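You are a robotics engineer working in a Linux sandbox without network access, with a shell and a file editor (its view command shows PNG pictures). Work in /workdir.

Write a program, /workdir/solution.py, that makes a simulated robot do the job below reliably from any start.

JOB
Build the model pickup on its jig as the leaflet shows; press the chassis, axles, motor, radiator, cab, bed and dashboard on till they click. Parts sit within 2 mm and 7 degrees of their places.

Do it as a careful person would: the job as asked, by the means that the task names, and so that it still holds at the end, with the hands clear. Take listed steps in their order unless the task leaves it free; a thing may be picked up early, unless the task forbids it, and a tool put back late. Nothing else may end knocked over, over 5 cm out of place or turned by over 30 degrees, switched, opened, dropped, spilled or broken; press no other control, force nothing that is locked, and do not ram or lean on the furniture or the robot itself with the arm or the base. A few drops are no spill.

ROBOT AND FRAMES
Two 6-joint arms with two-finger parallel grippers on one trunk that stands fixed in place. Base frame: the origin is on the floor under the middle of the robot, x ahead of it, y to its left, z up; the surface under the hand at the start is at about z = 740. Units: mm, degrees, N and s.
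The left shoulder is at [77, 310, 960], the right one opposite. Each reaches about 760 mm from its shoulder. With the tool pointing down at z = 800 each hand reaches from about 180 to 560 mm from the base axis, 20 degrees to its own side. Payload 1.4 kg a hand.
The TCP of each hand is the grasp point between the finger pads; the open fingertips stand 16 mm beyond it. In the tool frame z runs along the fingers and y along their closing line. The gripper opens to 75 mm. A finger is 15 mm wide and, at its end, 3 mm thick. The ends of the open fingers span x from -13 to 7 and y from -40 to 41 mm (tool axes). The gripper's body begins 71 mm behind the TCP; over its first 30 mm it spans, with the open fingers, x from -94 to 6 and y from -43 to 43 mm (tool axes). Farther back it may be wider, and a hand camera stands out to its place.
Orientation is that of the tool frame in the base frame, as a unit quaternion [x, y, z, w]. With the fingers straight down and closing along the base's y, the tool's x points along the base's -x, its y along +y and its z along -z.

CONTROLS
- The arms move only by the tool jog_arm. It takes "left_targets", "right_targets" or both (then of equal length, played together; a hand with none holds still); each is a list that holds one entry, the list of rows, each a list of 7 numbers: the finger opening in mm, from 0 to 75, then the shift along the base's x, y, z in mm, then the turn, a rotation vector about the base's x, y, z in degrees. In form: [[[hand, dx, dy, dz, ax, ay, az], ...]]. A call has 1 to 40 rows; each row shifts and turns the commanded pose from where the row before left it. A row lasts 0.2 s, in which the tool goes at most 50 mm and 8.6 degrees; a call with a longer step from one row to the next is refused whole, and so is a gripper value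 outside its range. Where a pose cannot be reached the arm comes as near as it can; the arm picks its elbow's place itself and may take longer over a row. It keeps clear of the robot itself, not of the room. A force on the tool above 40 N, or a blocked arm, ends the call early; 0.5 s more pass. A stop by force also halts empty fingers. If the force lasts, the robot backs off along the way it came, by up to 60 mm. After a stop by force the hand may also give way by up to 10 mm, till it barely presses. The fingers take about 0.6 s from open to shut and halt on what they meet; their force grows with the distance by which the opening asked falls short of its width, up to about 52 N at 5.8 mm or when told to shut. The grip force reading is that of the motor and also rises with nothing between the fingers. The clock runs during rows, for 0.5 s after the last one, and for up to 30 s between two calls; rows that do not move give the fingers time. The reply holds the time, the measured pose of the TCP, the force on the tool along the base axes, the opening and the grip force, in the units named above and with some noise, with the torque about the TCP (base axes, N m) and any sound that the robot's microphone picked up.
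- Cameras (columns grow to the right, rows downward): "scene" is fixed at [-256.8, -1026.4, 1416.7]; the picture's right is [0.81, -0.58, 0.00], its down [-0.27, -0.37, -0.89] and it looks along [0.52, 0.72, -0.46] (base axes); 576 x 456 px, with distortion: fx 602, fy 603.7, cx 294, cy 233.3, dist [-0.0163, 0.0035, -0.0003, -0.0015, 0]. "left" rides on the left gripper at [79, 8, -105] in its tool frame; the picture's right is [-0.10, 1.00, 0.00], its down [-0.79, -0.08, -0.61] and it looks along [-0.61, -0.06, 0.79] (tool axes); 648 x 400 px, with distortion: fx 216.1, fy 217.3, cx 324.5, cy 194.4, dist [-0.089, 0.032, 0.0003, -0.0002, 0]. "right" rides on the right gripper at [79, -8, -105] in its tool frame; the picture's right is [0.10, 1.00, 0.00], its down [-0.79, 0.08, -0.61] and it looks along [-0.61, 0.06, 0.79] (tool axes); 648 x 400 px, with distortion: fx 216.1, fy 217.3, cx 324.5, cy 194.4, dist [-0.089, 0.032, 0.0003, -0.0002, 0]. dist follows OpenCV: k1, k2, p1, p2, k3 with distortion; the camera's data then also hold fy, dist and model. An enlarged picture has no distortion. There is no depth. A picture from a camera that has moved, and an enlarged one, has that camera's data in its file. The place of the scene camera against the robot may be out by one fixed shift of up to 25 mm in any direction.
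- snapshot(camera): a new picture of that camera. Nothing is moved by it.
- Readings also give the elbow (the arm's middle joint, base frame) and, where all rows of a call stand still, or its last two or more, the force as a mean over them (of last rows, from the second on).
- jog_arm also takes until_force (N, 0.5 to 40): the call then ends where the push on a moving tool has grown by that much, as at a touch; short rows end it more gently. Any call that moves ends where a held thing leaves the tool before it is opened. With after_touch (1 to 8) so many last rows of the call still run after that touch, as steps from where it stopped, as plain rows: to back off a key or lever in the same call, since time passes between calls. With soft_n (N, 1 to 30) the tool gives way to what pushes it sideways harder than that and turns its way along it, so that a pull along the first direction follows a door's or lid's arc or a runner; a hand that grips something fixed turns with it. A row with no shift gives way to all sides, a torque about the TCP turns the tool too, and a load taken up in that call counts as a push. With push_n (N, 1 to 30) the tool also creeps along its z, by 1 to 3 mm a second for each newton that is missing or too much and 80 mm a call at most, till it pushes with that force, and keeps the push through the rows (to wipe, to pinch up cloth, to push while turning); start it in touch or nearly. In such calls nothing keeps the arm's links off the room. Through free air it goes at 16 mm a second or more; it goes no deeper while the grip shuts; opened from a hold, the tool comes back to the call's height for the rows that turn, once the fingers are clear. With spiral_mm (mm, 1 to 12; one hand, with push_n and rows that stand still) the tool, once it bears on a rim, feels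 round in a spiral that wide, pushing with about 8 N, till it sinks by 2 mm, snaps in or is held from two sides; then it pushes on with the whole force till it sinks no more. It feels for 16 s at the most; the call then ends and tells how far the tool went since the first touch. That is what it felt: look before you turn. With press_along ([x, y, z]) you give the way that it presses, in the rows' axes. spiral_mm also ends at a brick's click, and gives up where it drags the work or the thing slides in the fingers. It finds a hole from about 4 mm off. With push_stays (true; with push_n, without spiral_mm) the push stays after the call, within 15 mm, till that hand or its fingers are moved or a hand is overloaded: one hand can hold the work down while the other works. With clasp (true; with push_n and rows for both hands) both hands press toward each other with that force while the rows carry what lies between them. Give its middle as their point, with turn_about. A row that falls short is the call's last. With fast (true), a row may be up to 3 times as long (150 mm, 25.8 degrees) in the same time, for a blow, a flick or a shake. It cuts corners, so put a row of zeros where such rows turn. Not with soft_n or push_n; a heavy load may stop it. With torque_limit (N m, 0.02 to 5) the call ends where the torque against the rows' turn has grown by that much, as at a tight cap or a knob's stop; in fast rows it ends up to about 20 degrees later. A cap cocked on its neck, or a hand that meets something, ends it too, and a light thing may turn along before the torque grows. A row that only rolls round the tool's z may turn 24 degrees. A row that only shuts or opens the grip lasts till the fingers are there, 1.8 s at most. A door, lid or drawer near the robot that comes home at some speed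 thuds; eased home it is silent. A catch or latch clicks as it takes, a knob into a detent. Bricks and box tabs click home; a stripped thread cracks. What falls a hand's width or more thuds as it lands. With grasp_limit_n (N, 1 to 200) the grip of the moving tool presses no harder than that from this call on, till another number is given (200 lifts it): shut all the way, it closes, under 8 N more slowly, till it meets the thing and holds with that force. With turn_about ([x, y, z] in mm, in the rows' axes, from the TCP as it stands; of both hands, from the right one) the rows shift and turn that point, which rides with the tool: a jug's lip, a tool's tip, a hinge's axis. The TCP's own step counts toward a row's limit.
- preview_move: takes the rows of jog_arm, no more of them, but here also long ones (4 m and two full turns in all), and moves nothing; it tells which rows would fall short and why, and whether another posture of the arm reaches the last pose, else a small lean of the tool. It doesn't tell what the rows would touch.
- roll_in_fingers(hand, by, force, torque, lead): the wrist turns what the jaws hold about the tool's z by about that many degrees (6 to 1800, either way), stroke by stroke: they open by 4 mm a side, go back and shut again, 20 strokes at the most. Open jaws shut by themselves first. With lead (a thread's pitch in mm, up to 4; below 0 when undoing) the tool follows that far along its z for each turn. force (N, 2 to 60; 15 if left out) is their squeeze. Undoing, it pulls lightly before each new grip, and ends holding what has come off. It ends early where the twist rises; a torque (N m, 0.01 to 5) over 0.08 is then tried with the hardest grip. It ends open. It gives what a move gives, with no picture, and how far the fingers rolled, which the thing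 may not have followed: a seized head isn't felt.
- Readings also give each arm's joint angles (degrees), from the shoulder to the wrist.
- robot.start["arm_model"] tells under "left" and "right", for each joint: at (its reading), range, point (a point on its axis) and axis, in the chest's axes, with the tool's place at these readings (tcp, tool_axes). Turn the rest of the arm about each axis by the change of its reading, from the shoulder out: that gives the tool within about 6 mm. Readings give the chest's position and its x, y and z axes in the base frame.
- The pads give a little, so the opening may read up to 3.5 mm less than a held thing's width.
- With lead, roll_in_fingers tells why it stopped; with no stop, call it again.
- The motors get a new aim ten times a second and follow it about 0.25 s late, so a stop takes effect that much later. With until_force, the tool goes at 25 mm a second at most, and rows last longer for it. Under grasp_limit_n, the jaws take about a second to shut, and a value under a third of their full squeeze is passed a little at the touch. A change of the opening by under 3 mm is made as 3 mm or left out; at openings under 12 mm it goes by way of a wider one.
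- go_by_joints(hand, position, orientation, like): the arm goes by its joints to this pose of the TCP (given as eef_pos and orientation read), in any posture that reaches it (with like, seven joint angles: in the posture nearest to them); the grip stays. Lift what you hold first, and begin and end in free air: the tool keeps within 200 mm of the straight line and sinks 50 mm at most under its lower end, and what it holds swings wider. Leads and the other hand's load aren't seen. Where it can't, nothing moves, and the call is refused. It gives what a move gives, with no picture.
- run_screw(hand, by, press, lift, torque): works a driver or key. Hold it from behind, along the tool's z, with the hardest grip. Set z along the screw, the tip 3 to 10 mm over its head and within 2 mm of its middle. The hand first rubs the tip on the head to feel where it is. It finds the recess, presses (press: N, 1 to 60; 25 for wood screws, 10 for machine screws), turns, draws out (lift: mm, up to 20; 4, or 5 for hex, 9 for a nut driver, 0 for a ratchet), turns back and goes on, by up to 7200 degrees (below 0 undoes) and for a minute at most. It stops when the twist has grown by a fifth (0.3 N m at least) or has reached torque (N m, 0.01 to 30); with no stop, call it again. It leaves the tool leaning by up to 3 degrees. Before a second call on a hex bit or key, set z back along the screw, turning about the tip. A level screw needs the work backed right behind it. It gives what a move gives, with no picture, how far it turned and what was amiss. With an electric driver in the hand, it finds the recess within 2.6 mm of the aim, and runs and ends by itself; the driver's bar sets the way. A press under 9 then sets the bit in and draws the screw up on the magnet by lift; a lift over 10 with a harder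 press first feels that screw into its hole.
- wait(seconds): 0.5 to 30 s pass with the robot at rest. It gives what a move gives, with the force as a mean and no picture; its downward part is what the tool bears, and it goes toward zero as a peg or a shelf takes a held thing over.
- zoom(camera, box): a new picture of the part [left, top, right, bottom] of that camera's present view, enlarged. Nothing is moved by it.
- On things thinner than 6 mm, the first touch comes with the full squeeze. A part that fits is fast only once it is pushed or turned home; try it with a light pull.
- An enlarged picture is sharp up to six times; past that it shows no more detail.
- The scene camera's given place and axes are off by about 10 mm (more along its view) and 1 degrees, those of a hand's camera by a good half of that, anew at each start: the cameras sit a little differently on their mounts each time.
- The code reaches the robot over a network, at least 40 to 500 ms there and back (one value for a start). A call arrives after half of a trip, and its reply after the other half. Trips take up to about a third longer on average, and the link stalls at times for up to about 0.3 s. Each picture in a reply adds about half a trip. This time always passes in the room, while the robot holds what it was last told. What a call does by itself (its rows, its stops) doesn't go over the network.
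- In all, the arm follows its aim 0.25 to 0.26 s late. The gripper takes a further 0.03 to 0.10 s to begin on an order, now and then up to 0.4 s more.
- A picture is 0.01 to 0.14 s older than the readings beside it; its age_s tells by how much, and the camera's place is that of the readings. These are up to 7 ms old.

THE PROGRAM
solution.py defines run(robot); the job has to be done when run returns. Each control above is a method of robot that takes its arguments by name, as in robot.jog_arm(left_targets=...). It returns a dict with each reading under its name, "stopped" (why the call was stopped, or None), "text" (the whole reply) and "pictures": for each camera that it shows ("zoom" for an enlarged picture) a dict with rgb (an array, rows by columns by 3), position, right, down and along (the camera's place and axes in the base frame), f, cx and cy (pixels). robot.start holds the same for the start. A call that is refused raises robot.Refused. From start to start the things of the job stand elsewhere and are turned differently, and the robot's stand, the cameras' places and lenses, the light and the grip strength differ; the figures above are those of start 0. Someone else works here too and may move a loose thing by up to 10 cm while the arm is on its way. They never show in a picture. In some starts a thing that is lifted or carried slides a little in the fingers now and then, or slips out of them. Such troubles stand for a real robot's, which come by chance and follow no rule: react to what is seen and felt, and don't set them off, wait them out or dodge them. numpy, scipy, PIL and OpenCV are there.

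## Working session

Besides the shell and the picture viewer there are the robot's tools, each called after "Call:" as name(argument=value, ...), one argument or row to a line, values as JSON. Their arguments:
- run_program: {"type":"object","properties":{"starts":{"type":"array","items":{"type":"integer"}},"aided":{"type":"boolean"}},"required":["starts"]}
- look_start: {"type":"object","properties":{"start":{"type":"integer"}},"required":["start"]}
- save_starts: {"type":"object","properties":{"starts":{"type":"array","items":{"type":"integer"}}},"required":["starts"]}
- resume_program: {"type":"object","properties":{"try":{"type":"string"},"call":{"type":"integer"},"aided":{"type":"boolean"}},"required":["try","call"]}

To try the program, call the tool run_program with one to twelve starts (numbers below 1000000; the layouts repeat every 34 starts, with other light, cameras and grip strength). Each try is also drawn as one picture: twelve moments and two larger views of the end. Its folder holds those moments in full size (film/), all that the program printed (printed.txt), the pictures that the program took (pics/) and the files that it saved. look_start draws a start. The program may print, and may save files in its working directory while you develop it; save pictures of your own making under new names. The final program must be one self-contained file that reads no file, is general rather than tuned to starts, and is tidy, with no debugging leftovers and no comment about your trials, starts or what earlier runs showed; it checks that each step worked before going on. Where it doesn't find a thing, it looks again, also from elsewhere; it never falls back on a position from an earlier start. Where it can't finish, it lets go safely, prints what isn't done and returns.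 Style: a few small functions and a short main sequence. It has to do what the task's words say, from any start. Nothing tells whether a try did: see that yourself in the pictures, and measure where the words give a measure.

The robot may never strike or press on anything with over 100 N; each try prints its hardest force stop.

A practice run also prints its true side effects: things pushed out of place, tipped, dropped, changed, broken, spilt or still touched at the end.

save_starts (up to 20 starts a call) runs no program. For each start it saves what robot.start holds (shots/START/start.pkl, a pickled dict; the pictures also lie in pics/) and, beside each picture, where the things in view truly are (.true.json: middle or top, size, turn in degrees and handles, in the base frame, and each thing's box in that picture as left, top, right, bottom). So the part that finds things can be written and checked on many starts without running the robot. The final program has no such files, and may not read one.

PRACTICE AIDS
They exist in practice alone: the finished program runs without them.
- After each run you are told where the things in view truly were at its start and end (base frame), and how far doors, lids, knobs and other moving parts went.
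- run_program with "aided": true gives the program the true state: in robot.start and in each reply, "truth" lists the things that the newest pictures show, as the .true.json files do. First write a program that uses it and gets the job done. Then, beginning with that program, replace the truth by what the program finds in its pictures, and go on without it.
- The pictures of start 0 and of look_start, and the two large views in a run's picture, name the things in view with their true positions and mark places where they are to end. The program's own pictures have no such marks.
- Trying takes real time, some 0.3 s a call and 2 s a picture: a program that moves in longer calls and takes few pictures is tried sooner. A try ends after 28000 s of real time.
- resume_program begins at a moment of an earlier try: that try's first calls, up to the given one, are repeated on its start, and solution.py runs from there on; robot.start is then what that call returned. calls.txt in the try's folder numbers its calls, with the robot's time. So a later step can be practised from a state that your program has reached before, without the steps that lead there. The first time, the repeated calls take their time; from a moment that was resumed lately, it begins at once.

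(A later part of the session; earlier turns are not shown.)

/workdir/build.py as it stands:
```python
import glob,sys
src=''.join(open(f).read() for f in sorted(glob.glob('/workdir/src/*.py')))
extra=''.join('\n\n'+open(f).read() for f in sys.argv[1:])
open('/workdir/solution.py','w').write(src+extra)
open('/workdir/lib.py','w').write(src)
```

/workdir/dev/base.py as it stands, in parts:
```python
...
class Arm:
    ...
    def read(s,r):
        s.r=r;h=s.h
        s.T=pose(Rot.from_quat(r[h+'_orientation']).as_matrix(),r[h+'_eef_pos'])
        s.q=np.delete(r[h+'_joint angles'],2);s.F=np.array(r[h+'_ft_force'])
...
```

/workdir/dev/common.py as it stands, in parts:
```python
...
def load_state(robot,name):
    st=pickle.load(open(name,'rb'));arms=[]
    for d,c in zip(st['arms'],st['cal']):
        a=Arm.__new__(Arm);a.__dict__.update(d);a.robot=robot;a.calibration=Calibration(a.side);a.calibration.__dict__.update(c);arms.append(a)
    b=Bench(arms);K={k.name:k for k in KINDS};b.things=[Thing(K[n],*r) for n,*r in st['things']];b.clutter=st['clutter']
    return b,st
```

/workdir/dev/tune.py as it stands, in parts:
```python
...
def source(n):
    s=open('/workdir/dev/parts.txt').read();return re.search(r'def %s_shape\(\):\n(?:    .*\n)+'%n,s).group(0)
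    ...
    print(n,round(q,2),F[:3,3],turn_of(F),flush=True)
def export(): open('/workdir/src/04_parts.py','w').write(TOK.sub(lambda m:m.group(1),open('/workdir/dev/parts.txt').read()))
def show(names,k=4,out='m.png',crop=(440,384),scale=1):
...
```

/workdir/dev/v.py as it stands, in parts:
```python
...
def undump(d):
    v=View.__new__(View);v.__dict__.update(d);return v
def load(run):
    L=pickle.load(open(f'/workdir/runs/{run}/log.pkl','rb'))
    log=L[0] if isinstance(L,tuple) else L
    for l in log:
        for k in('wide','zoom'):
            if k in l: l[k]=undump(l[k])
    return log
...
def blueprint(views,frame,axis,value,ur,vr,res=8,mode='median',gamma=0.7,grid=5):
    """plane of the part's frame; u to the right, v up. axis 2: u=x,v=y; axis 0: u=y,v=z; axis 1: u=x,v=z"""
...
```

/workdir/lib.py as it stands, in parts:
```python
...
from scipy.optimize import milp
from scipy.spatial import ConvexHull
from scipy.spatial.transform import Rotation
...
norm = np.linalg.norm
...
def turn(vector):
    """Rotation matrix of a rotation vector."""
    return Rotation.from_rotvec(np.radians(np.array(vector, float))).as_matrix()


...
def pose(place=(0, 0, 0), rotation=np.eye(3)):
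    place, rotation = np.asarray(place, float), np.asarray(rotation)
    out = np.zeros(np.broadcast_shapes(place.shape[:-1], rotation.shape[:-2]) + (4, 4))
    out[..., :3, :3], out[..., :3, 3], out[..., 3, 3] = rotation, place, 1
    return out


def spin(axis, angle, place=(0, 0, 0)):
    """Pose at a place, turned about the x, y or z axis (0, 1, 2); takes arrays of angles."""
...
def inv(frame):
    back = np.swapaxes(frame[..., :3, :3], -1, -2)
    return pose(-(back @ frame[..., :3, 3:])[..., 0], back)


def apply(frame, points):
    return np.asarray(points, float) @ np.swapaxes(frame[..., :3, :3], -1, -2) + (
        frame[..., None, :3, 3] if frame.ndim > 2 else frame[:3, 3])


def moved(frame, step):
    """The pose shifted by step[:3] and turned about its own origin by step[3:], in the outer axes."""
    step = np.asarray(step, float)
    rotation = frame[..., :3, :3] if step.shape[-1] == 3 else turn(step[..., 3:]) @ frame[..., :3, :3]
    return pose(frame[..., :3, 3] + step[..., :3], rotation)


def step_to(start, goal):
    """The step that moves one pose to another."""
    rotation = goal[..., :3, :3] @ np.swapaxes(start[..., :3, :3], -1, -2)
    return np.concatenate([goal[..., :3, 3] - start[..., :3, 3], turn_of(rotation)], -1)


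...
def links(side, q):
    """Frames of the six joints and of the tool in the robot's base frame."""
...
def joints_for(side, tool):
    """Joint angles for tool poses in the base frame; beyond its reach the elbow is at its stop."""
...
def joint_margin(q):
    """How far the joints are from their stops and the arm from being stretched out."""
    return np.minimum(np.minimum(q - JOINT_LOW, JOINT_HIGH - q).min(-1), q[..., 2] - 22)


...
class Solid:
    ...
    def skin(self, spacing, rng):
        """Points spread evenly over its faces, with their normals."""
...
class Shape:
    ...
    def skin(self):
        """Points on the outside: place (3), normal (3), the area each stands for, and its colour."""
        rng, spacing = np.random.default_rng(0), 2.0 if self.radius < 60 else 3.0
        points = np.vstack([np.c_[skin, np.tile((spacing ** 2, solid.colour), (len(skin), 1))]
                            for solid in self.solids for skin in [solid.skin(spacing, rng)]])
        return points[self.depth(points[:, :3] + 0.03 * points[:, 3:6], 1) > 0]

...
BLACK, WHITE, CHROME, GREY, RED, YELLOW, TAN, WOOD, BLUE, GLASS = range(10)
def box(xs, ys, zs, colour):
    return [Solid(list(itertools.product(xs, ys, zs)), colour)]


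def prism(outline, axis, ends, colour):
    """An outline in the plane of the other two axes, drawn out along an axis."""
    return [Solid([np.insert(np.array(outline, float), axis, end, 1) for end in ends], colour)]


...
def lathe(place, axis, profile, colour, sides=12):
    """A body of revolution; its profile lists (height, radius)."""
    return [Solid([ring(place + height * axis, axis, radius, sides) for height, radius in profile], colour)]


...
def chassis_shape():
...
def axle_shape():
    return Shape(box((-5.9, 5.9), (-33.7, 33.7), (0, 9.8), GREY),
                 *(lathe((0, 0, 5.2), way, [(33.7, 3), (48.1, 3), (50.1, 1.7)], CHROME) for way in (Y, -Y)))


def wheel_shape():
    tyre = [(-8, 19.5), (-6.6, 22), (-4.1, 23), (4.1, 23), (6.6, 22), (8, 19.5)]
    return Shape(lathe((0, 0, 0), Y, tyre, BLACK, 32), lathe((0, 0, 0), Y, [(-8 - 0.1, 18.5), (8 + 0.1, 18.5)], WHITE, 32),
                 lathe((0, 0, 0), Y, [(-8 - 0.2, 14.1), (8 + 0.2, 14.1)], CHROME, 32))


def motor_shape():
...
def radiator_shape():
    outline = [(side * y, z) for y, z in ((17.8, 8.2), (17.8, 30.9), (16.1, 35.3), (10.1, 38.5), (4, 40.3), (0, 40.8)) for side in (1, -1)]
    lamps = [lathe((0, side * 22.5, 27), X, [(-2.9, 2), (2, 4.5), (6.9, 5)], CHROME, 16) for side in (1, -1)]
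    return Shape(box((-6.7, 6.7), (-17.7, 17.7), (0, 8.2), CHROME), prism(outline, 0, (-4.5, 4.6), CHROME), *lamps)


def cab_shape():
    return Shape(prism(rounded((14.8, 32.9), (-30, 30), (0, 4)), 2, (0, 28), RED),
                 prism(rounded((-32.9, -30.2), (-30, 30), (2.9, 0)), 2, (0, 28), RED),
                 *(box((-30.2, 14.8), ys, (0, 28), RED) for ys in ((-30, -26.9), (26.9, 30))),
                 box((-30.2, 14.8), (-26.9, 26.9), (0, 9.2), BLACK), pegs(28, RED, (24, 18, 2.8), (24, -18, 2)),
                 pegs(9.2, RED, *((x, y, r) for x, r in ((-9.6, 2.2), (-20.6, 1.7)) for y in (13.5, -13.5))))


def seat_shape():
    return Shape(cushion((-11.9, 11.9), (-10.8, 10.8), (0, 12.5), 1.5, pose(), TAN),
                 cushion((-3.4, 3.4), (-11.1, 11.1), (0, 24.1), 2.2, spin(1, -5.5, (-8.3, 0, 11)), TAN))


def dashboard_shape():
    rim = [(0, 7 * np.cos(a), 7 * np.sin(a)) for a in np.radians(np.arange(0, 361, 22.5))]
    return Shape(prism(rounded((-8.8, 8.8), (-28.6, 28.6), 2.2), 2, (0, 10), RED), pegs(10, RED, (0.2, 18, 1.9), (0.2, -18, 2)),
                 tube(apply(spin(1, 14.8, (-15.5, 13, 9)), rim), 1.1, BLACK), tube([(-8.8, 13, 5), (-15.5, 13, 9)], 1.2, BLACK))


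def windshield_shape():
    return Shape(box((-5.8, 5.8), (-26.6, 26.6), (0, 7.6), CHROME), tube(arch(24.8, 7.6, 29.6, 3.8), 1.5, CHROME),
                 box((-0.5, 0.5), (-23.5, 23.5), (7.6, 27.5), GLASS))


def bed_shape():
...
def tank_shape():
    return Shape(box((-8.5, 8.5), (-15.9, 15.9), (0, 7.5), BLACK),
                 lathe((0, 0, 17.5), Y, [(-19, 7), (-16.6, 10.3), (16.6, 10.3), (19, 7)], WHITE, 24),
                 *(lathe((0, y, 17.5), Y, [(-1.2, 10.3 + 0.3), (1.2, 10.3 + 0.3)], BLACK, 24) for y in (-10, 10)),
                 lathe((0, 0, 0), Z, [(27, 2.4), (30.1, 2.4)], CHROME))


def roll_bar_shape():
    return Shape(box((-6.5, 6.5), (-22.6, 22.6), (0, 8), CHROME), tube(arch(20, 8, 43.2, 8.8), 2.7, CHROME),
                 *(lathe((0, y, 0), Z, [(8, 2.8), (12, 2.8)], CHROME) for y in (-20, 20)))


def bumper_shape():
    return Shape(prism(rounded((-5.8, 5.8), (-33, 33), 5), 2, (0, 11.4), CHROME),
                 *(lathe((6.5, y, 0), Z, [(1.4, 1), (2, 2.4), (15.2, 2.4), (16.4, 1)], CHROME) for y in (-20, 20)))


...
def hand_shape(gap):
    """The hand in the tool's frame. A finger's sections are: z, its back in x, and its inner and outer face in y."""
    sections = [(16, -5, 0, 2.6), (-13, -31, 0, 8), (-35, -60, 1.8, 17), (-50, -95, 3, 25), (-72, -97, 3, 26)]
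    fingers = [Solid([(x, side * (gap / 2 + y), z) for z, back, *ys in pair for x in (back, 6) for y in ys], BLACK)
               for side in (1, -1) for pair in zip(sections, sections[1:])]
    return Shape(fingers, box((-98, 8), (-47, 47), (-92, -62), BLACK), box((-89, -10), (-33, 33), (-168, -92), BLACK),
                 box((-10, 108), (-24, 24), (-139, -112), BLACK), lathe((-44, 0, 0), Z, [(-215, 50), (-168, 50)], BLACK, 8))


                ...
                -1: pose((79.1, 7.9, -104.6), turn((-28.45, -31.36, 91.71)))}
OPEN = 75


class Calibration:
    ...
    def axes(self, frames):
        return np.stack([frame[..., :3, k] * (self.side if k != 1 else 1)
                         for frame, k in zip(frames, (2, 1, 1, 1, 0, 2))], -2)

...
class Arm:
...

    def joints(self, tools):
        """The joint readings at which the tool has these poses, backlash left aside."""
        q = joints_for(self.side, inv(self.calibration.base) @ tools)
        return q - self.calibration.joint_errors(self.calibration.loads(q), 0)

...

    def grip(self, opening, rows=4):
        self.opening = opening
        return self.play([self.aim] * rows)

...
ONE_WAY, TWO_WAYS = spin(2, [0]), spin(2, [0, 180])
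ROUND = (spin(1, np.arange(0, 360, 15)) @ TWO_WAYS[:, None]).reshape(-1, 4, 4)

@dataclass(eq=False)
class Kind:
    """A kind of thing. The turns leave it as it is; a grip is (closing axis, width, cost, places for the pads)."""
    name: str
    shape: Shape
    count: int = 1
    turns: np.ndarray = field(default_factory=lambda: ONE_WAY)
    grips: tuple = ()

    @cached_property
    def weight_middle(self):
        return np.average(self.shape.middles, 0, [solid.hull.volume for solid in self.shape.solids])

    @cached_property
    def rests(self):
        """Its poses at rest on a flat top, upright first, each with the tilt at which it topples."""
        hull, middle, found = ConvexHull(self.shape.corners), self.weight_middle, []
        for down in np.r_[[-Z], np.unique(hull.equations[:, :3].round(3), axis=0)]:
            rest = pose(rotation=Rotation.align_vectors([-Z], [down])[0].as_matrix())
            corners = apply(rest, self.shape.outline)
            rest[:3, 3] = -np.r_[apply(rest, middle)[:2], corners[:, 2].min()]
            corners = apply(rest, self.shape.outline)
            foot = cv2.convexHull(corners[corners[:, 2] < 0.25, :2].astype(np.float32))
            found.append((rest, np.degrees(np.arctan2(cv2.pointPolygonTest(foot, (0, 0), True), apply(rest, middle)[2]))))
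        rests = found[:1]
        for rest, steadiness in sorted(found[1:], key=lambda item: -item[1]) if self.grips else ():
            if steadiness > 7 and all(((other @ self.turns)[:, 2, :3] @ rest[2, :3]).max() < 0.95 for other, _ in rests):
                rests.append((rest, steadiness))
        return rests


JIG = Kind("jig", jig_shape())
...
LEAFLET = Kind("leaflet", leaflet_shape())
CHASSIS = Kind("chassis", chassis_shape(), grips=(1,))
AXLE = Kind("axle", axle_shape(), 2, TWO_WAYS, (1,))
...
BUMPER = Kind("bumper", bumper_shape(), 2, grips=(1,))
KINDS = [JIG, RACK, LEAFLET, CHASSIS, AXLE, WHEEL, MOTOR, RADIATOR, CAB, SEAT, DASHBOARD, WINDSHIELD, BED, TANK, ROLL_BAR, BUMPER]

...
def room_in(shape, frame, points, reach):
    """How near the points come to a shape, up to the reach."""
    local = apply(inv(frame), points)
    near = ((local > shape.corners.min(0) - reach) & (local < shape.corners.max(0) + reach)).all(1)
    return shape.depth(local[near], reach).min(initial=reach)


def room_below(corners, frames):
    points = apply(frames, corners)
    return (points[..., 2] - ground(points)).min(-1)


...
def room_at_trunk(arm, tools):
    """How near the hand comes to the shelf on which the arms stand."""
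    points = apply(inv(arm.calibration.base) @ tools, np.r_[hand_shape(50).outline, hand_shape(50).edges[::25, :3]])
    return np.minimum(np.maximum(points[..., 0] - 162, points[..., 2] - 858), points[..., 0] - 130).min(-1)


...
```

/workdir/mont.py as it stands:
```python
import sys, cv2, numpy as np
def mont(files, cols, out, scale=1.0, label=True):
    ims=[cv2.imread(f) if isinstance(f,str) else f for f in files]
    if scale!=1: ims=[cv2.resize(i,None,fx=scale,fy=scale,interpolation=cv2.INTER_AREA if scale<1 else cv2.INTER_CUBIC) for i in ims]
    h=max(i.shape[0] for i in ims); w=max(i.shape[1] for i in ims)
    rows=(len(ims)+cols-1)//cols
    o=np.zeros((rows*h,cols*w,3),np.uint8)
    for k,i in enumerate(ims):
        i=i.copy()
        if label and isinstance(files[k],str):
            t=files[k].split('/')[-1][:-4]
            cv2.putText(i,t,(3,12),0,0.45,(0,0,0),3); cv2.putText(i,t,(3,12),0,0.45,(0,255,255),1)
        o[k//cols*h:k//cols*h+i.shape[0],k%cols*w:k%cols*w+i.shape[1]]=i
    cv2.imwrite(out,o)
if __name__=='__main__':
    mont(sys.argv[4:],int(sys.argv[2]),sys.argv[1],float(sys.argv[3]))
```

Call:
resume_program(
  try="013_start11",
  call=77,
)

```text
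start 11: the program ran to its end; ended at 246 s after 107 calls; force stops 0; side effects: none; picture: runs/015_start11/film.png
truly, at the start (base frame, mm): chrome truck bumper middle [282.0, 311.0, 754.0], turned 118.0 degrees; whitewall wheel middle [384.0, 311.0, 773.0], turned -90.0 degrees; whitewall wheel middle [430.0, 311.0, 773.0], turned -90.0 degrees; chrome truck bumper middle [302.0, 177.0, 754.0], turned -106.0 degrees; whitewall wheel middle [476.0, 311.0, 773.0], turned -90.0 degrees; whitewall wheel middle [522.0, 311.0, 773.0], turned -90.0 degrees; tan bucket seat middle [249.0, -246.0, 763.0], turned -165.0 degrees; tan bucket seat middle [521.0, 39.0, 763.0], turned -59.0 degrees; chrome windshield middle [398.0, -224.0, 761.0], turned -111.0 degrees; chrome roll bar middle [254.0, -293.0, 769.0], turned 125.0 degrees; white fuel tank middle [319.0, -311.0, 760.0], turned 2.0 degrees; black chassis middle [323.0, 10.0, 754.0], turned -90.0 degrees; gray axle middle [372.0, -28.0, 751.0], turned -176.0 degrees; gray axle middle [472.0, 175.0, 751.0], turned 14.0 degrees; yellow truck motor middle [383.0, 205.0, 765.0], turned -90.0 degrees; chrome radiator shell middle [264.0, 28.0, 753.0], turned -141.0 degrees
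truly, at the end (base frame, mm): chrome truck bumper middle [282.0, 311.0, 754.0], turned 118.0 degrees; whitewall wheel middle [384.0, 311.0, 773.0], turned -90.0 degrees; whitewall wheel middle [430.0, 311.0, 773.0], turned -90.0 degrees; chrome truck bumper middle [302.0, 177.0, 754.0], turned -106.0 degrees; whitewall wheel middle [476.0, 311.0, 773.0], turned -90.0 degrees; whitewall wheel middle [522.0, 311.0, 773.0], turned -90.0 degrees; tan bucket seat middle [249.0, -246.0, 763.0], turned -165.0 degrees; tan bucket seat middle [521.0, 39.0, 763.0], turned -59.0 degrees; chrome windshield middle [398.0, -224.0, 761.0], turned -111.0 degrees; chrome roll bar middle [254.0, -293.0, 769.0], turned 125.0 degrees; white fuel tank middle [319.0, -311.0, 760.0], turned 2.0 degrees; black chassis middle [323.0, 10.0, 754.0], turned -90.0 degrees; gray axle middle [372.0, -28.0, 751.0], turned -176.0 degrees; gray axle middle [472.0, 175.0, 751.0], turned 14.0 degrees; yellow truck motor middle [383.0, 205.0, 765.0], turned -90.0 degrees; chrome radiator shell middle [264.0, 28.0, 753.0], turned -141.0 degrees
55 T z 24.2 False -6:19.5/0.2 -9:17.4/0.2 -12:14.6/0.2 -15:14.1/0.6 -18:13.5/0.5 | 13.5
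65 T z 50.5 True -6:45.3/0.3 -9:42.1/0.4 -12:40.4/0.1 -15:39.9/0.1 -18:39.3/0.1 | 40.6
75 T z 75.3 False -3:73.1/0.2 -6:69.8/0.3 -9:68.0/0.3 -12:67.3/0.3 -15:67.4/0.2 | 67.4
-35 T z 16.0 True 6:22.5/0.3 3:19.8/0.4 0:17.6/0.5 -3:17.1/0.5 -6:16.8/1.1 | 17.7
-40 T z 22.8 True 0:22.8/0.4 -3:20.8/0.1 -6:19.9/0.2 -9:18.8/0.3 -12:18.3/0.5 | 19.2
-45 T z 31.8 True 9:40.2/0.6 6:37.6/0.3 3:36.6/0.2 0:36.5/0.4 -3:35.9/0.7 | 36.8
-55 T z 49.1 True 12:74.7/0.4 | 75.1
```

```bash
cd /workdir/dev && cat > hand2.py <<'E'
from v import *
log,V=pickle.load(open('/workdir/runs/015_start11/log.pkl','rb'))
log,V2=pickle.load(open('/workdir/runs/014_start11/log.pkl','rb'))
ims=[]
d,T,s=V[0];ims.append(blueprint([undump(d)],T,1,8,(0,130),(-170,-70),res=5,gamma=.5,grid=10))
d,T,s=V2[0];ims.append(blueprint([undump(d)],T,1,-41,(-110,20),(-80,25),res=5,gamma=.5,grid=10))
mont(ims,2,'../m.png',1)
E
python hand2.py
```

```text
(no output)
```

View /workdir/m.png

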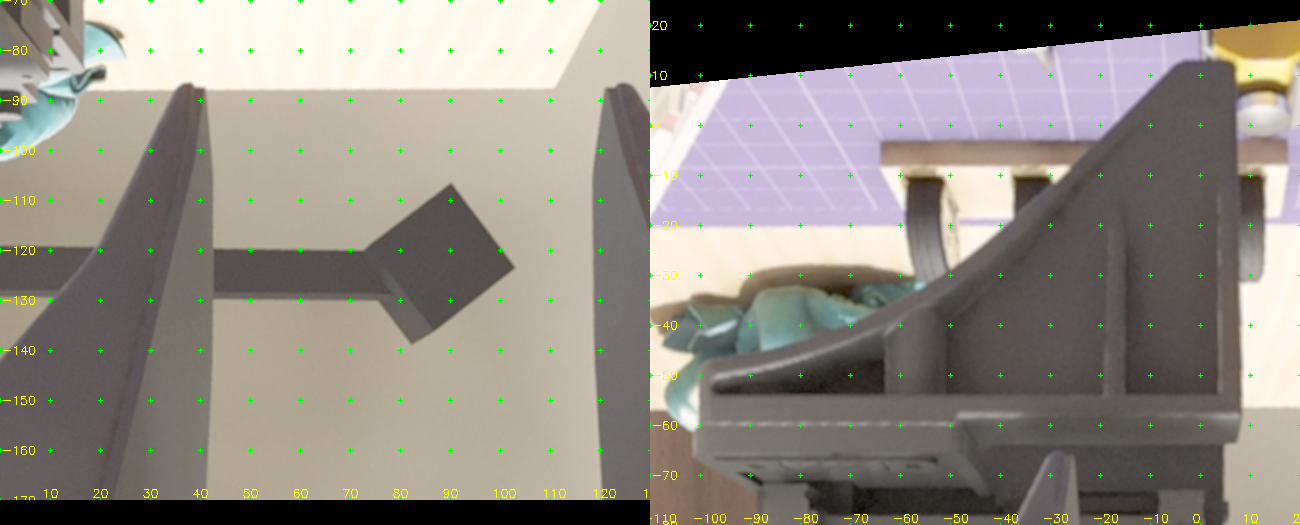

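```bash
cd /workdir && python - <<'E'
p='src/04_parts.py';s=open(p).read()
s=s.replace("sections = [(16, -5, 0, 2.6), (-13, -31, 0, 8), (-35, -60, 1.8, 17), (-50, -95, 3, 25), (-72, -97, 3, 26)]","sections = [(16, -7, 0, 2.8), (-13, -32, 0, 8), (-34, -57, 1.8, 17), (-50, -93, 3, 25), (-72, -96, 3, 26)]")
s=s.replace('''                 box((-10, 108), (-24, 24), (-139, -112), BLACK), lathe(''','''                 box((-10, 75), (-16, 16), (-131, -119), BLACK),
                 prism([(90, -108), (104, -126), (84, -143), (70, -122)], 1, (-30, 30), BLACK), lathe(''')
open(p,'w').write(s)
p='src/07_kinds.py';s=open(p).read()
i=s.index('CHASSIS = Kind');j=s.index('KINDS = [')
s=s[:i]+'''CHASSIS = Kind("chassis", chassis_shape(), grips=((Y, 43.6, 0, (0, 0, 6)), (Y, 43.6, 2, (-20, 0, 6), (20, 0, 6))))
AXLE = Kind("axle", axle_shape(), 2, TWO_WAYS, ((X, 11.8, 0, (0, 0, 6)), (X, 11.8, 1, (0, -10, 6), (0, 10, 6))))
WHEEL = Kind("wheel", wheel_shape(), 4, ROUND, ((X, 46, 0, (0, 0, 0)),))
MOTOR = Kind("motor", motor_shape(), grips=((X, 41.6, 0, (0, 0, 20)), (Y, 43, 5, (0, 0, 17))))
RADIATOR = Kind("radiator", radiator_shape(), grips=((X, 9.1, 0, (0, 0, 30)), (Y, 35.6, 1, (0, 0, 9), (0, 0, 13)),
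                                                     (Z, 40.8, 4, (0, 0, 20.4))))
CAB = Kind("cab", cab_shape(), grips=((Y, 60, 0, (0, 0, 18)), (X, 65.8, 2, (0, 0, 20)), (X, 2.7, 3, (-31.5, 0, 21)),
                                      (X, 18.1, 3, (23.9, 0, 21))))
SEAT = Kind("seat", seat_shape(), 2, grips=((turn((0, -5.5, 0)) @ X, 6.8, 0, (-10, 0, 28.5)), (Y, 22.2, 1, (-10, 0, 28.5), (-9, 0, 18)),
                                            (Y, 21.6, 1, (0, 0, 7)), (X, 23.8, 3, (0, 0, 7))))
DASHBOARD = Kind("dashboard", dashboard_shape(), grips=((Y, 57.2, 0, (0, 0, 6)), (X, 17.6, 0.5, (0, -3, 6), (0, -9, 6))))
WINDSHIELD = Kind("windshield", windshield_shape(), 1, TWO_WAYS, ((X, 11.6, 0, (0, 0, 5.3)), (Y, 53.2, 1, (0, 0, 5.3))))
BED = Kind("bed", bed_shape(), grips=((Y, 56, 0, (0, 0, 20)), (Y, 56, 1, (15, 0, 20)), (X, 59.8, 1, (0, 0, 18)),
                                      (X, 2.9, 3, (-28.4, 0, 22))))
TANK = Kind("tank", tank_shape(), 1, TWO_WAYS, ((Y, 38, 0, (0, 0, 17.5)), (X, 20.6, 1, (0, 0, 17.5))))
ROLL_BAR = Kind("roll bar", roll_bar_shape(), 1, TWO_WAYS, ((Y, 45.4, 0, (0, 0, 27), (0, 0, 17)), (X, 5.4, 2, (0, -15, 37), (0, 15, 37)),
                                                            (X, 13, 2, (0, 0, 5.5))))
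BUMPER = Kind("bumper", bumper_shape(), 2, grips=((X, 11.6, 0, (0, 0, 6)), (Y, 66, 1, (0, 0, 6)), (Z, 11.4, 1, (0, 0, 5.7))))
'''+s[j:]
s=s.replace("a grip is (closing axis, width, cost, places for the pads)","a grip is (closing axis, width, cost, places between the pads)")
s+='''

@dataclass(eq=False)
class Slot:
    """A part's place in the jig's frame; it slides in against the way by the depth."""
    kind: Kind
    place: np.ndarray
    clicks: bool = False
    way: np.ndarray = field(default_factory=lambda: Z)
    depth: float = 6


def leaflet_steps():
    chassis = pose((0, 0, 32))
    cab, bed = chassis @ pose((-13, 0, 10)), chassis @ pose((-79, 0, 10))
    return [Slot(CHASSIS, chassis, True),
            *(Slot(AXLE, chassis @ pose((x, 0, 10)), True) for x in (98, -88)),
            *(Slot(WHEEL, chassis @ pose((x, 42 * side, 15)), way=side * Y, depth=16) for x in (98, -88) for side in (1, -1)),
            Slot(MOTOR, chassis @ pose((47, 0, 10)), True),
            Slot(RADIATOR, chassis @ pose((81, 0, 10)), True),
            Slot(CAB, cab, True),
            *(Slot(SEAT, cab @ pose((-15, y, 9))) for y in (13.5, -13.5)),
            Slot(DASHBOARD, cab @ pose((24, 0, 28)), True),
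            Slot(WINDSHIELD, cab @ pose((24, 0, 38))),
            Slot(BED, bed, True),
            Slot(TANK, bed @ pose((-11, 0, 16))),
            Slot(ROLL_BAR, bed @ pose((18, 0, 16))),
            *(Slot(BUMPER, chassis @ spin(2, yaw) @ pose((117, 0, 10))) for yaw in (0, 180))]
'''
open(p,'w').write(s)
p='src/05_arm.py';s=open(p).read()
s=s.replace('''    def grip(self, opening, rows=4):''','''    def pushing(self, q, force, point):
        """The aim at which the soft joints, held up in a posture, push with a force at a point."""
        frames = [self.calibration.base @ frame for frame in links(self.side, q)]
        levers = point - np.array([frame[:3, 3] for frame in frames[:6]])
        return q + np.degrees((np.cross(levers, force) * self.calibration.axes(frames)).sum(1) / STIFFNESS)

    def grip(self, opening, rows=4):''')
s=s.replace("OPEN = 75\n","OPEN = 75\nSTIFFNESS = 1000 * np.array([80, 80, 80, 10, 10, 10])\n")
open(p,'w').write(s)
E
cat > src/11_planning.py <<'E'


# ---------------------------------------------------------------- planning grips

STAND_OFF, REGRIP_COST = 35, 12


@lru_cache(None)
def grips_of(kind):
    """All ways to hold a kind of part: the tool's poses in its frame, the widths and the costs."""
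    found = []
    for axis, width, cost, *places in kind.grips:
        frame, hand = pose(rotation=Rotation.align_vectors([axis], [Y])[0].as_matrix()), hand_shape(round(width + 2))
        for place, angle, flip, (depth, more) in itertools.product(places, range(0, 360, 10), TWO_WAYS, ((12.5, 1), (8, 0.3), (3, 0))):
            tool = pose(place) @ frame @ spin(1, angle) @ flip @ pose((1, 0, -depth))
            if room_in(hand, tool, kind.shape.cloud, 1) > 0.3:
                found.append((tool, width, cost + more))
    return tuple(map(np.array, zip(*found)))


def eased(tools):
    """Leaning tool poses turned toward the upright about their closing line: a part may be let go a little tipped."""
    lean = np.degrees(np.arctan2(-tools[..., 2, 0], -tools[..., 2, 2]))
    return tools @ spin(1, np.where(abs(lean) > 25, 10 * np.sign(lean), 0))


class Stage:
    """Poses in which a part may be taken or left, and what each grip of each arm costs there."""

    def __init__(self, bench, part, frames, way=Z, care=1, tipped=False):
        self.arms, self.shape, self.frames, self.way = bench.arms, part.kind.shape, frames, way
        self.points, (grips, self.widths, _) = bench.points(part), grips_of(part.kind)
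        self.tools, self.grips = (eased if tipped else np.array)(frames[:, None] @ grips), grips
        self.costs, self.openings = np.full((len(frames), len(self.arms), len(grips)), np.inf), {}
        where, which = np.nonzero(self.tools[..., 2, 2] < -0.3)
        clear = room_below(hand_shape(40).outline, self.tools[where, which]) > 1.2
        where, which = where[clear], which[clear]
        tools = self.tools[where, which]
        lean = np.degrees(np.arccos(-tools[:, 2, 2].clip(-1, 1)))
        for k, arm in enumerate(self.arms):
            margin = np.min([joint_margin(arm.rough_joints(near)) for near in self.near(tools)], 0)
            cost = 5 * np.exp(-margin.clip(0) / 5) + care * (lean / 35) ** 2
            self.costs[where, k, which] = np.where(margin > 2, cost, np.inf)

    def near(self, tools):
        """The tool's poses at the part, drawn back empty, and lifted with it."""
        return tools, tools @ pose(-STAND_OFF * Z), moved(tools, STAND_OFF * self.way * (1 if self.way[2] > 0.5 else 0.7))

    def check(self, where, arm, which):
        """Adds the cost of a lack of room, and finds the opening that leaves most; tells whether that was news."""
        if (where, arm, which) in self.openings:
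            return False
        tool, width = self.tools[where, which], self.widths[which]
        points = self.points[norm(self.points - tool[:3, 3], axis=1) < 280]
        at, back, lifted = self.near(tool)
        own = np.r_[points, apply(tool @ inv(self.grips[which]), self.shape.cloud)]
        room = -np.inf, 0
        for opening in sorted({min(OPEN, round(width + 2 * slack)) for slack in (7, 4, 2.5, 1.5)}, reverse=True):
            hand = hand_shape(opening)
            room = max(room, (min(room_in(hand, frame, own, 6) for frame in (at, (at + back) / 2, back)), opening))
            if room[0] > (opening - width) / 2 - 1.5:
                break
        least = min(room[0], room_at_trunk(self.arms[arm], np.array([at, back, lifted])).min() - 1.5,
                    *(room_in(hand_shape(round(width)), frame, points, 6) for frame in ((at + lifted) / 2, lifted)),
                    room_below(hand_shape(room[1]).outline, tool) + 1.5, self.room_for_part(lifted @ inv(self.grips[which]), points))
        self.costs[where, arm, which] += 8 * np.exp(-least / 1.5) if least > 0.5 else np.inf
        self.openings[where, arm, which] = room[1]
        return True

    def room_for_part(self, frame, points):
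        return room_in(self.shape, frame, points, 6) if self.way[2] < 0.5 else 6

    def check_all(self):
        for entry in np.argwhere(np.isfinite(self.costs)):
            self.check(*entry)


@dataclass
class Move:
    """A part is taken in one pose and left in another; the openings are those of the fingers there."""
    arm: Arm
    grip: np.ndarray
    width: float
    source: np.ndarray
    target: np.ndarray
    openings: tuple
    last: bool


def cheapest_route(grip_costs, start, goal, leave=None, take=None):
    """The cost of the cheapest route, and its stops as (stage, pose, arm, grip)."""
    arrival = goal.costs.min(0) + grip_costs
    values, stations = [arrival], []
    for _ in range(3 if leave else 0):
        stations.append((take.costs + values[-1]).min((1, 2)) + REGRIP_COST)
        values.append(np.minimum(arrival, (leave.costs + stations[-1][:, None, None]).min(0) + grip_costs))
    totals = start.costs + values.pop()
    where, *how = np.unravel_index(totals.argmin(), totals.shape)
    route = [(start, where, *how)]
    while stations:
        onward, after = leave.costs[:, how[0], how[1]] + stations.pop(), values.pop()
        if onward.min() >= goal.costs[:, how[0], how[1]].min():
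            break
        where = onward.argmin()
        route.append((leave, where, *how))
        how = np.unravel_index((take.costs[where] + after).argmin(), after.shape)
        route.append((take, where, *how))
    return totals.min(), route + [(goal, goal.costs[:, how[0], how[1]].argmin(), *how)]


def checked_route(grip_costs, *stages):
    while True:
        cost, route = cheapest_route(grip_costs, *stages)
        if cost == np.inf or not any([stage.check(*entry) for stage, *entry in route]):
            return cost, route


def free_spots(bench, part, count=7):
    """Roomy spots on the mat within easy reach."""
    spots = np.array([(x, y, 0.0) for x in range(30, 331, 15) for y in range(-330, 331, 15)])
    room = cKDTree(bench.points(part)[:, :2]).query(spots[:, :2])[0] - part.kind.shape.radius
    ahead = apply(inv(bench.arms[0].calibration.base), spots)[:, 0]
    worth, found = np.minimum(room, 60) - 0.1 * abs(ahead - 370) - 100 * (room < 12), []
    while len(found) < count and worth.max() > -50:
        found.append(spots[worth.argmax()])
        worth[norm(spots - found[-1], axis=1) < 100] = -100
    return np.array(found).reshape(-1, 3)


def resting_poses(bench, part):
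    rests = np.array([rest for k, (rest, steadiness) in enumerate(part.kind.rests) if k == 0 or steadiness > 15])
    return (spin(2, np.arange(0, 360, 30), free_spots(bench, part)[:, None])[:, :, None] @ rests).reshape(-1, 4, 4)


def plan(bench, part, targets, way=Z):
    """The first move on the cheapest route of a part to one of the targets, by way of the mat if need be."""
    grips, widths, grip_costs = grips_of(part.kind)
    start, goal = Stage(bench, part, part.pose @ part.kind.turns), Stage(bench, part, targets, way, care=2)
    cost, route = checked_route(grip_costs, start, goal)
    if cost > REGRIP_COST + 5:
        start.check_all(), goal.check_all()
        frames = resting_poses(bench, part)
        cost, route = checked_route(grip_costs, start, goal, Stage(bench, part, frames, tipped=True), Stage(bench, part, frames))
    if cost == np.inf:
        return None
    (_, first, arm, which), (stage, second, _, _) = route[:2]
    return Move(bench.arms[arm], grips[which], widths[which], start.frames[first], stage.tools[second, which] @ inv(grips[which]),
                (start.openings[first, arm, which], stage.openings[second, arm, which]), stage is goal)
E
python - <<'E'
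p='/workdir/src/01_geometry.py';s=open(p).read()
s=s.replace("from scipy.spatial import ConvexHull","from scipy.spatial import ConvexHull, cKDTree");open(p,'w').write(s)
p='/workdir/src/05_arm.py';s=open(p).read()
s=s.replace('''    def joints(self, tools):''','''    def rough_joints(self, tools):
        return joints_for(self.side, inv(self.calibration.base) @ tools) - self.calibration.values[6:12]

    def joints(self, tools):''')
open(p,'w').write(s)
E
python build.py && cat > dev/plan.py <<'E'
import sys;sys.path.insert(0,'/workdir')
from lib import *
import lib
exec(open('/workdir/dev/common.py').read())
def describe(T):
    lean=np.degrees(np.arctan2(T[2,0],-T[2,2]));return '%d/%d'%(np.degrees(np.arctan2(-T[1,0],-T[0,0])),-lean)
def simulate(b,verbose=True):
    jig=[t for t in b.things if t.kind is JIG][0];out=[]
    for slot in leaflet_steps():
        goal=jig.pose@slot.place;part=min((t for t in b.things if t.kind is slot.kind and t.loose),key=lambda t:norm(t.middle-goal[:3,3]));o=[]
        for hop in range(4):
            t=time.time();m=plan(b,part,goal@slot.kind.turns,jig.pose[:3,:3]@slot.way)
            if m is None: o.append('NONE');break
            o.append('%s w%d %s>%s o%s %.1fs'%(m.arm.name[0],m.width,describe(m.source@m.grip),describe(m.target@m.grip),tuple(int(x-m.width) for x in m.openings),time.time()-t))
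            if m.last: break
            fr=resting_poses(b,part);part.pose=fr[np.argmin(norm(step_to(fr,m.target),axis=1))]
        part.pose,part.loose=goal,False;out.append(slot.kind.name[:5]+' '+' | '.join(o))
        if verbose: print(out[-1],flush=True)
    return out
if __name__=='__main__':
    b,st=load_state(None,'/workdir/runs/013_start11/state.pkl');simulate(b)
E
cd dev && export OMP_NUM_THREADS=1 OPENBLAS_NUM_THREADS=1 && python plan.py
```

```text
chass r w43 90/0>90/0 o(5, 14) 2.0s
axle l w11 104/0>0/0 o(14, 5) 1.0s
axle r w11 94/0>0/0 o(14, 3) 0.5s
wheel l w46 0/0>0/0 o(14, 14) 1.1s
wheel l w46 3/8>0/10 o(14, 14) 1.3s
wheel l w46 0/8>0/10 o(14, 14) 1.0s
wheel l w46 6/20>5/20 o(14, 14) 1.6s
motor l w43 90/0>-89/0 o(14, 14) 0.6s
radia NONE
cab r w2 45/9>0/10 o(14, 14) 3.7s
seat l w22 -58/20>-89/19 o(13, 13) 2.7s
seat l w6 -76/24>-2/24 o(14, 14) 1.5s
dashb r w57 -21/0>-60/0 o(13, 13) 4.6s | r w57 119/9>90/10 o(13, 13) 0.3s
winds NONE
bed r w56 22/10>90/10 o(8, 3) 4.2s
tank r w38 1/0>90/0 o(14, 14) 2.0s
roll  r w45 -56/0>90/0 o(13, 13) 1.3s
bumpe l w11 -15/0>0/0 o(14, 3) 0.6s
bumpe NONE
```

```bash
cd /workdir/dev && cat > plan2.py <<'E'
from plan import *
b,st=load_state(None,'/workdir/runs/013_start11/state.pkl')
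jig=[t for t in b.things if t.kind is JIG][0]
def summ(S,name):
    fin=np.isfinite(S.costs);W=S.widths;print('  ',name,{float(w):int(fin[:,:,W==w].sum()) for w in np.unique(W)})
for slot in leaflet_steps():
    goal=jig.pose@slot.place;part=min((t for t in b.things if t.kind is slot.kind and t.loose),key=lambda t:norm(t.middle-goal[:3,3]))
    if slot.kind in(RADIATOR,WINDSHIELD) or slot.kind is BUMPER and slot.place[0,3]<0:
        print(slot.kind.name,[(r[2,:3].round(2),round(s)) for r,s in slot.kind.rests],np.unique(grips_of(slot.kind)[1],return_counts=True),part.pose[2])
        for name,S in (('start',Stage(b,part,part.pose@part.kind.turns)),('goal',Stage(b,part,goal@part.kind.turns))):
            summ(S,name);S.check_all();summ(S,name+' checked')
            print('    ',sorted({(float(S.widths[g]),describe(S.tools[w,g]).split('/')[1]) for w,a,g in np.argwhere(np.isfinite(S.costs))}))
    part.pose,part.loose=goal,False
E
export OMP_NUM_THREADS=1 OPENBLAS_NUM_THREADS=1 && python plan2.py
```

```text
radiator [(array([0., 0., 1.]), 19), (array([-1.  ,  0.  ,  0.01]), 62), (array([ 1.  ,  0.  , -0.07]), 62)] (array([ 9.1, 35.6, 40.8]), array([ 48, 195, 216])) [ 1.   -0.   -0.06  7.27]
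   start {9.1: 0, 35.6: 18, 40.8: 3}
   start checked {9.1: 0, 35.6: 16, 40.8: 2}
     [(35.6, '-16'), (35.6, '-6'), (35.6, '13'), (35.6, '16'), (35.6, '3'), (35.6, '6'), (40.8, '0')]
   goal {9.1: 36, 35.6: 1, 40.8: 0}
   goal checked {9.1: 36, 35.6: 0, 40.8: 0}
     [(9.1, '0'), (9.1, '10'), (9.1, '20'), (9.1, '30'), (9.1, '40'), (9.1, '50'), (9.1, '60')]
windshield [(array([0., 0., 1.]), 36), (array([ 0.98,  0.  , -0.19]), 14), (array([ 0.  ,  1.  , -0.01]), 11)] (array([11.6, 53.2]), array([216, 216])) [0.01 0.   1.   0.31]
   start {11.6: 2, 53.2: 4}
   start checked {11.6: 2, 53.2: 4}
     [(11.6, '0'), (53.2, '0')]
   goal {11.6: 84, 53.2: 112}
   goal checked {11.6: 4, 53.2: 104}
     [(11.6, '10'), (53.2, '-19'), (53.2, '-29'), (53.2, '-39'), (53.2, '-9'), (53.2, '10'), (53.2, '19'), (53.2, '20'), (53.2, '29'), (53.2, '30'), (53.2, '39'), (53.2, '40'), (53.2, '49'), (53.2, '50'), (53.2, '59'), (53.2, '60'), (53.2, '69'), (53.2, '70'), (53.2, '9')]
bumper [(array([0., 0., 1.]), 43), (array([1., 0., 0.]), 42), (array([-1.,  0.,  0.]), 24), (array([ 0.41,  0.  , -0.91]), 24)] (array([11.4, 11.6, 66. ]), array([ 94,  56, 216])) [-0.    0.    1.    0.48]
   start {11.4: 0, 11.6: 2, 66.0: 6}
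   start checked {11.4: 0, 11.6: 2, 66.0: 6}
     [(11.6, '0'), (11.6, '10'), (66.0, '-10'), (66.0, '-9'), (66.0, '0'), (66.0, '10'), (66.0, '9')]
   goal {11.4: 0, 11.6: 17, 66.0: 60}
   goal checked {11.4: 0, 11.6: 0, 66.0: 1}
     [(66.0, '60')]
```

```bash
cd /workdir && python - <<'E'
p='src/11_planning.py';s=open(p).read()
i=s.index('@lru_cache(None)\ndef grips_of');j=s.index('def eased')
s=s[:i]+'''def pad_area(shape, tool, width):
    """The smaller of the two areas in which the pads bear on a shape."""
    x, y, z = apply(inv(tool), shape.skin[:, :3]).T
    under = (z < 16) & (z > -13) & (x < 6) & (x > -7 + 0.86 * (z - 16))
    return min(shape.skin[under & (abs(side * y - width / 2) < 0.8), 6].sum() for side in (1, -1))


@lru_cache(None)
def grips_of(kind):
    """All ways to hold a kind of part: the tool's poses in its frame, the widths and the costs."""
    found = []
    for axis, width, cost, *places in kind.grips:
        frame, hand = pose(rotation=Rotation.align_vectors([axis], [Y])[0].as_matrix()), hand_shape(round(width + 2))
        for place, angle, flip in itertools.product(places, range(0, 360, 10), TWO_WAYS):
            for depth in (17.5, 15, 12.5, 8, 3):
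                tool = pose(place) @ frame @ spin(1, angle) @ flip @ pose((1, 0, -depth))
                if room_in(hand, tool, kind.shape.cloud, 1) < 0.3:
                    break
                area = pad_area(kind.shape, tool, width)
                found += [(tool, width, cost + 100 / area)] if area >= 20 else []
    return tuple(map(np.array, zip(*found)))


'''+s[j:]
i=s.index('        tool, width = self.tools[where, which], self.widths[which]');j=s.index('    def check_all')
s=s[:i]+'''        tool, width, part = self.tools[where, which], self.widths[which], inv(self.grips[which])
        at, back, lifted = self.near(tool)
        points = self.points[((self.points - apply(tool, (0, 0, -60))) ** 2).sum(1) < 170 ** 2]
        room = min(*(room_in(hand_shape(round(width)), frame, points, 6) for frame in (at, (at + lifted) / 2, lifted)),
                   room_in(self.shape, lifted @ part, points, 6), room_at_trunk(self.arms[arm], np.array([at, back, lifted])).min() - 1.5)
        opened, points = (-np.inf, 0), np.r_[points, apply(tool @ part, self.shape.cloud)]
        for opening in sorted({min(OPEN, round(width + 2 * slack)) for slack in (7, 4, 2.5, 1.5)}, reverse=True):
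            hand = hand_shape(opening)
            if room > 0.5 and opened[0] < min(room, (opening - width) / 2):
                opened = max(opened, (min(room, *(room_in(hand, frame, points, 6) for frame in (at, (at + back) / 2, back))), opening))
        room = min(opened[0], room_below(hand_shape(max(opened[1], round(width))).outline, tool) + 1.5)
        self.costs[where, arm, which] += 8 * np.exp(-room / 1.5) if room > 0.5 else np.inf
        self.openings[where, arm, which] = opened[1]
        return True

'''+s[j:]
open(p,'w').write(s)
p='src/07_kinds.py';s=open(p).read()
s=s.replace("(Y, 66, 1, (0, 0, 6))","(Y, 66, 1, (0, 0, 6), (4, 0, 6))")
open(p,'w').write(s)
E
python build.py; cd dev; export OMP_NUM_THREADS=1 OPENBLAS_NUM_THREADS=1; python plan2.py | cut -c1-400 & python plan.py > plan.out; wait; cat plan.out
```

```text
radiator [(array([0., 0., 1.]), 19), (array([-1.  ,  0.  ,  0.01]), 62), (array([ 1.  ,  0.  , -0.07]), 62)] (array([ 9.1, 35.6, 40.8]), array([ 86, 373, 360])) [ 1.   -0.   -0.06  7.27]
   start {9.1: 0, 35.6: 82, 40.8: 40}
   start checked {9.1: 0, 35.6: 58, 40.8: 19}
     [(35.6, '-16'), (35.6, '-26'), (35.6, '-3'), (35.6, '-6'), (35.6, '13'), (35.6, '16'), (35.6, '26'), (35.6, '3'), (35.6, '6'), (40.8, '-19'), (40.8, '-29'), (40.8, '-9'), (40.8, '0'), (40.8, '10'), (40.8, '29'), (40.8, '39')]
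   goal {9.1: 60, 35.6: 3, 40.8: 0}
   goal checked {9.1: 60, 35.6: 0, 40.8: 0}
     [(9.1, '0'), (9.1, '10'), (9.1, '20'), (9.1, '30'), (9.1, '40'), (9.1, '50'), (9.1, '60')]
windshield [(array([0., 0., 1.]), 36), (array([ 0.98,  0.  , -0.19]), 14), (array([ 0.  ,  1.  , -0.01]), 11)] (array([11.6, 53.2]), array([358, 360])) [0.01 0.   1.   0.31]
   start {11.6: 30, 53.2: 52}
   start checked {11.6: 30, 53.2: 38}
     [(11.6, '-10'), (11.6, '-20'), (11.6, '-30'), (11.6, '0'), (11.6, '19'), (11.6, '29'), (11.6, '39'), (11.6, '9'), (53.2, '-10'), (53.2, '-20'), (53.2, '-9'), (53.2, '0'), (53.2, '10'), (53.2, '20'), (53.2, '30'), (53.2, '40')]
   goal {11.6: 138, 53.2: 192}
   goal checked {11.6: 34, 53.2: 54}
     [(11.6, '10'), (11.6, '20'), (11.6, '30'), (11.6, '40'), (11.6, '50'), (53.2, '-19'), (53.2, '-29'), (53.2, '-39'), (53.2, '-9'), (53.2, '10'), (53.2, '19'), (53.2, '20'), (53.2, '29'), (53.2, '30'), (53.2, '39'), (53.2, '40'), (53.2, '49'), (53.2, '50'), (53.2, '9')]
bumper [(array([0., 0., 1.]), 43), (array([1., 0., 0.]), 42), (array([-1.,  0.,  0.]), 24), (array([ 0.41,  0.  , -0.91]), 24)] (array([11.4, 11.6, 66. ]), array([169, 108, 662])) [-0.    0.    1.    0.48]
   start {11.4: 0, 11.6: 12, 66.0: 67}
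   start checked {11.4: 0, 11.6: 7, 66.0: 60}
     [(11.6, '-9'), (11.6, '0'), (11.6, '10'), (66.0, '-10'), (66.0, '-19'), (66.0, '-20'), (66.0, '-29'), (66.0, '-30'), (66.0, '-9'), (66.0, '0'), (66.0, '10'), (66.0, '19'), (66.0, '29'), (66.0, '39'), (66.0, '50'), (66.0, '9')]
   goal {11.4: 0, 11.6: 32, 66.0: 187}
   goal checked {11.4: 0, 11.6: 0, 66.0: 50}
     [(66.0, '-10'), (66.0, '-20'), (66.0, '-30'), (66.0, '-40'), (66.0, '-50'), (66.0, '0'), (66.0, '10'), (66.0, '20'), (66.0, '30'), (66.0, '40'), (66.0, '50'), (66.0, '60'), (66.0, '9')]
chass l w43 -89/10>-89/9 o(8, 14) 2.1s
axle l w11 -76/10>0/10 o(14, 5) 1.3s
axle r w11 94/0>0/0 o(14, 3) 1.4s
wheel l w46 0/0>0/0 o(14, 14) 0.9s
wheel l w46 3/8>0/10 o(14, 14) 0.5s
wheel l w46 0/-1>0/0 o(14, 14) 0.6s
wheel l w46 1/20>5/20 o(14, 14) 0.6s
motor l w43 90/0>-89/0 o(14, 14) 0.8s
radia NONE
cab r w2 45/9>0/10 o(14, 14) 3.1s
seat r w6 28/24>-2/24 o(14, 14) 1.8s
seat l w6 -76/24>-2/24 o(14, 14) 0.9s
dashb r w17 68/9>0/10 o(14, 8) 0.6s
winds r w53 69/10>90/10 o(13, 13) 0.8s
bed r w56 22/10>90/10 o(8, 3) 4.0s
tank r w38 1/0>90/0 o(14, 14) 1.2s
roll  r w45 -56/0>90/0 o(13, 13) 1.4s
bumpe l w11 -15/0>0/0 o(14, 3) 1.4s
bumpe r w66 118/50>90/50 o(9, 9) 0.4s
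```

```bash
cd /workdir/dev && cat > plan3.py <<'E'
from plan import *
b,st=load_state(None,'/workdir/runs/013_start11/state.pkl')
part=[t for t in b.things if t.kind is RADIATOR][0];G,W,C=grips_of(RADIATOR)
ang=np.degrees(np.arctan2(G[:,0,2],-G[:,2,2])).round();cam=np.sign(G[:,1,1])
for k,(rest,_) in enumerate(RADIATOR.rests):
  for tip in (False,True):
    T=rest@G;T=eased(T) if tip else T;ok=(room_below(hand_shape(40).outline,pose((100,0,0))@T)>1.2)&(W==35.6)
    print(k,tip,[sorted({int(a) for a in ang[ok&(cam==c)]}) for c in (1,-1)])
print([sorted({int(a) for a in ang[(W==35.6)&(cam==c)]}) for c in (1,-1)])
print(free_spots(b,part))
E
export OMP_NUM_THREADS=1 OPENBLAS_NUM_THREADS=1; python plan3.py
```

```text
0 False [[], [40]]
0 True [[], [40, 50]]
1 False [[70, 80, 90, 100, 110, 120, 130, 140], [40, 50, 60, 70, 80, 90, 100, 110, 120, 130]]
1 True [[70, 80, 90, 100, 110, 120, 130], [40, 50, 60, 70, 80, 90, 100, 110, 120, 130, 140]]
2 False [[-130, -120, -110, -100, -90, -80, -70, -60], [-140, -130, -120, -110, -100, -90]]
2 True [[-140, -130, -120, -110, -100, -90, -80, -70, -60], [-140, -130, -120, -110, -100, -90]]
[[-170, -160, -150, -140, -130, -120, -110, -100, -90, -80, -70, -60, 70, 80, 90, 100, 110, 120, 130, 140, 150, 160, 170, 180], [-170, -160, -150, -140, -130, -120, -110, -100, -90, 40, 50, 60, 70, 80, 90, 100, 110, 120, 130, 140, 150, 160, 170, 180]]
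[[ 210. -330.    0.]
 [ 150. -165.    0.]
 [  75.  240.    0.]
 [ 285.  210.    0.]
 [ 120. -270.    0.]
 [ 300. -240.    0.]
 [  30. -150.    0.]]
```

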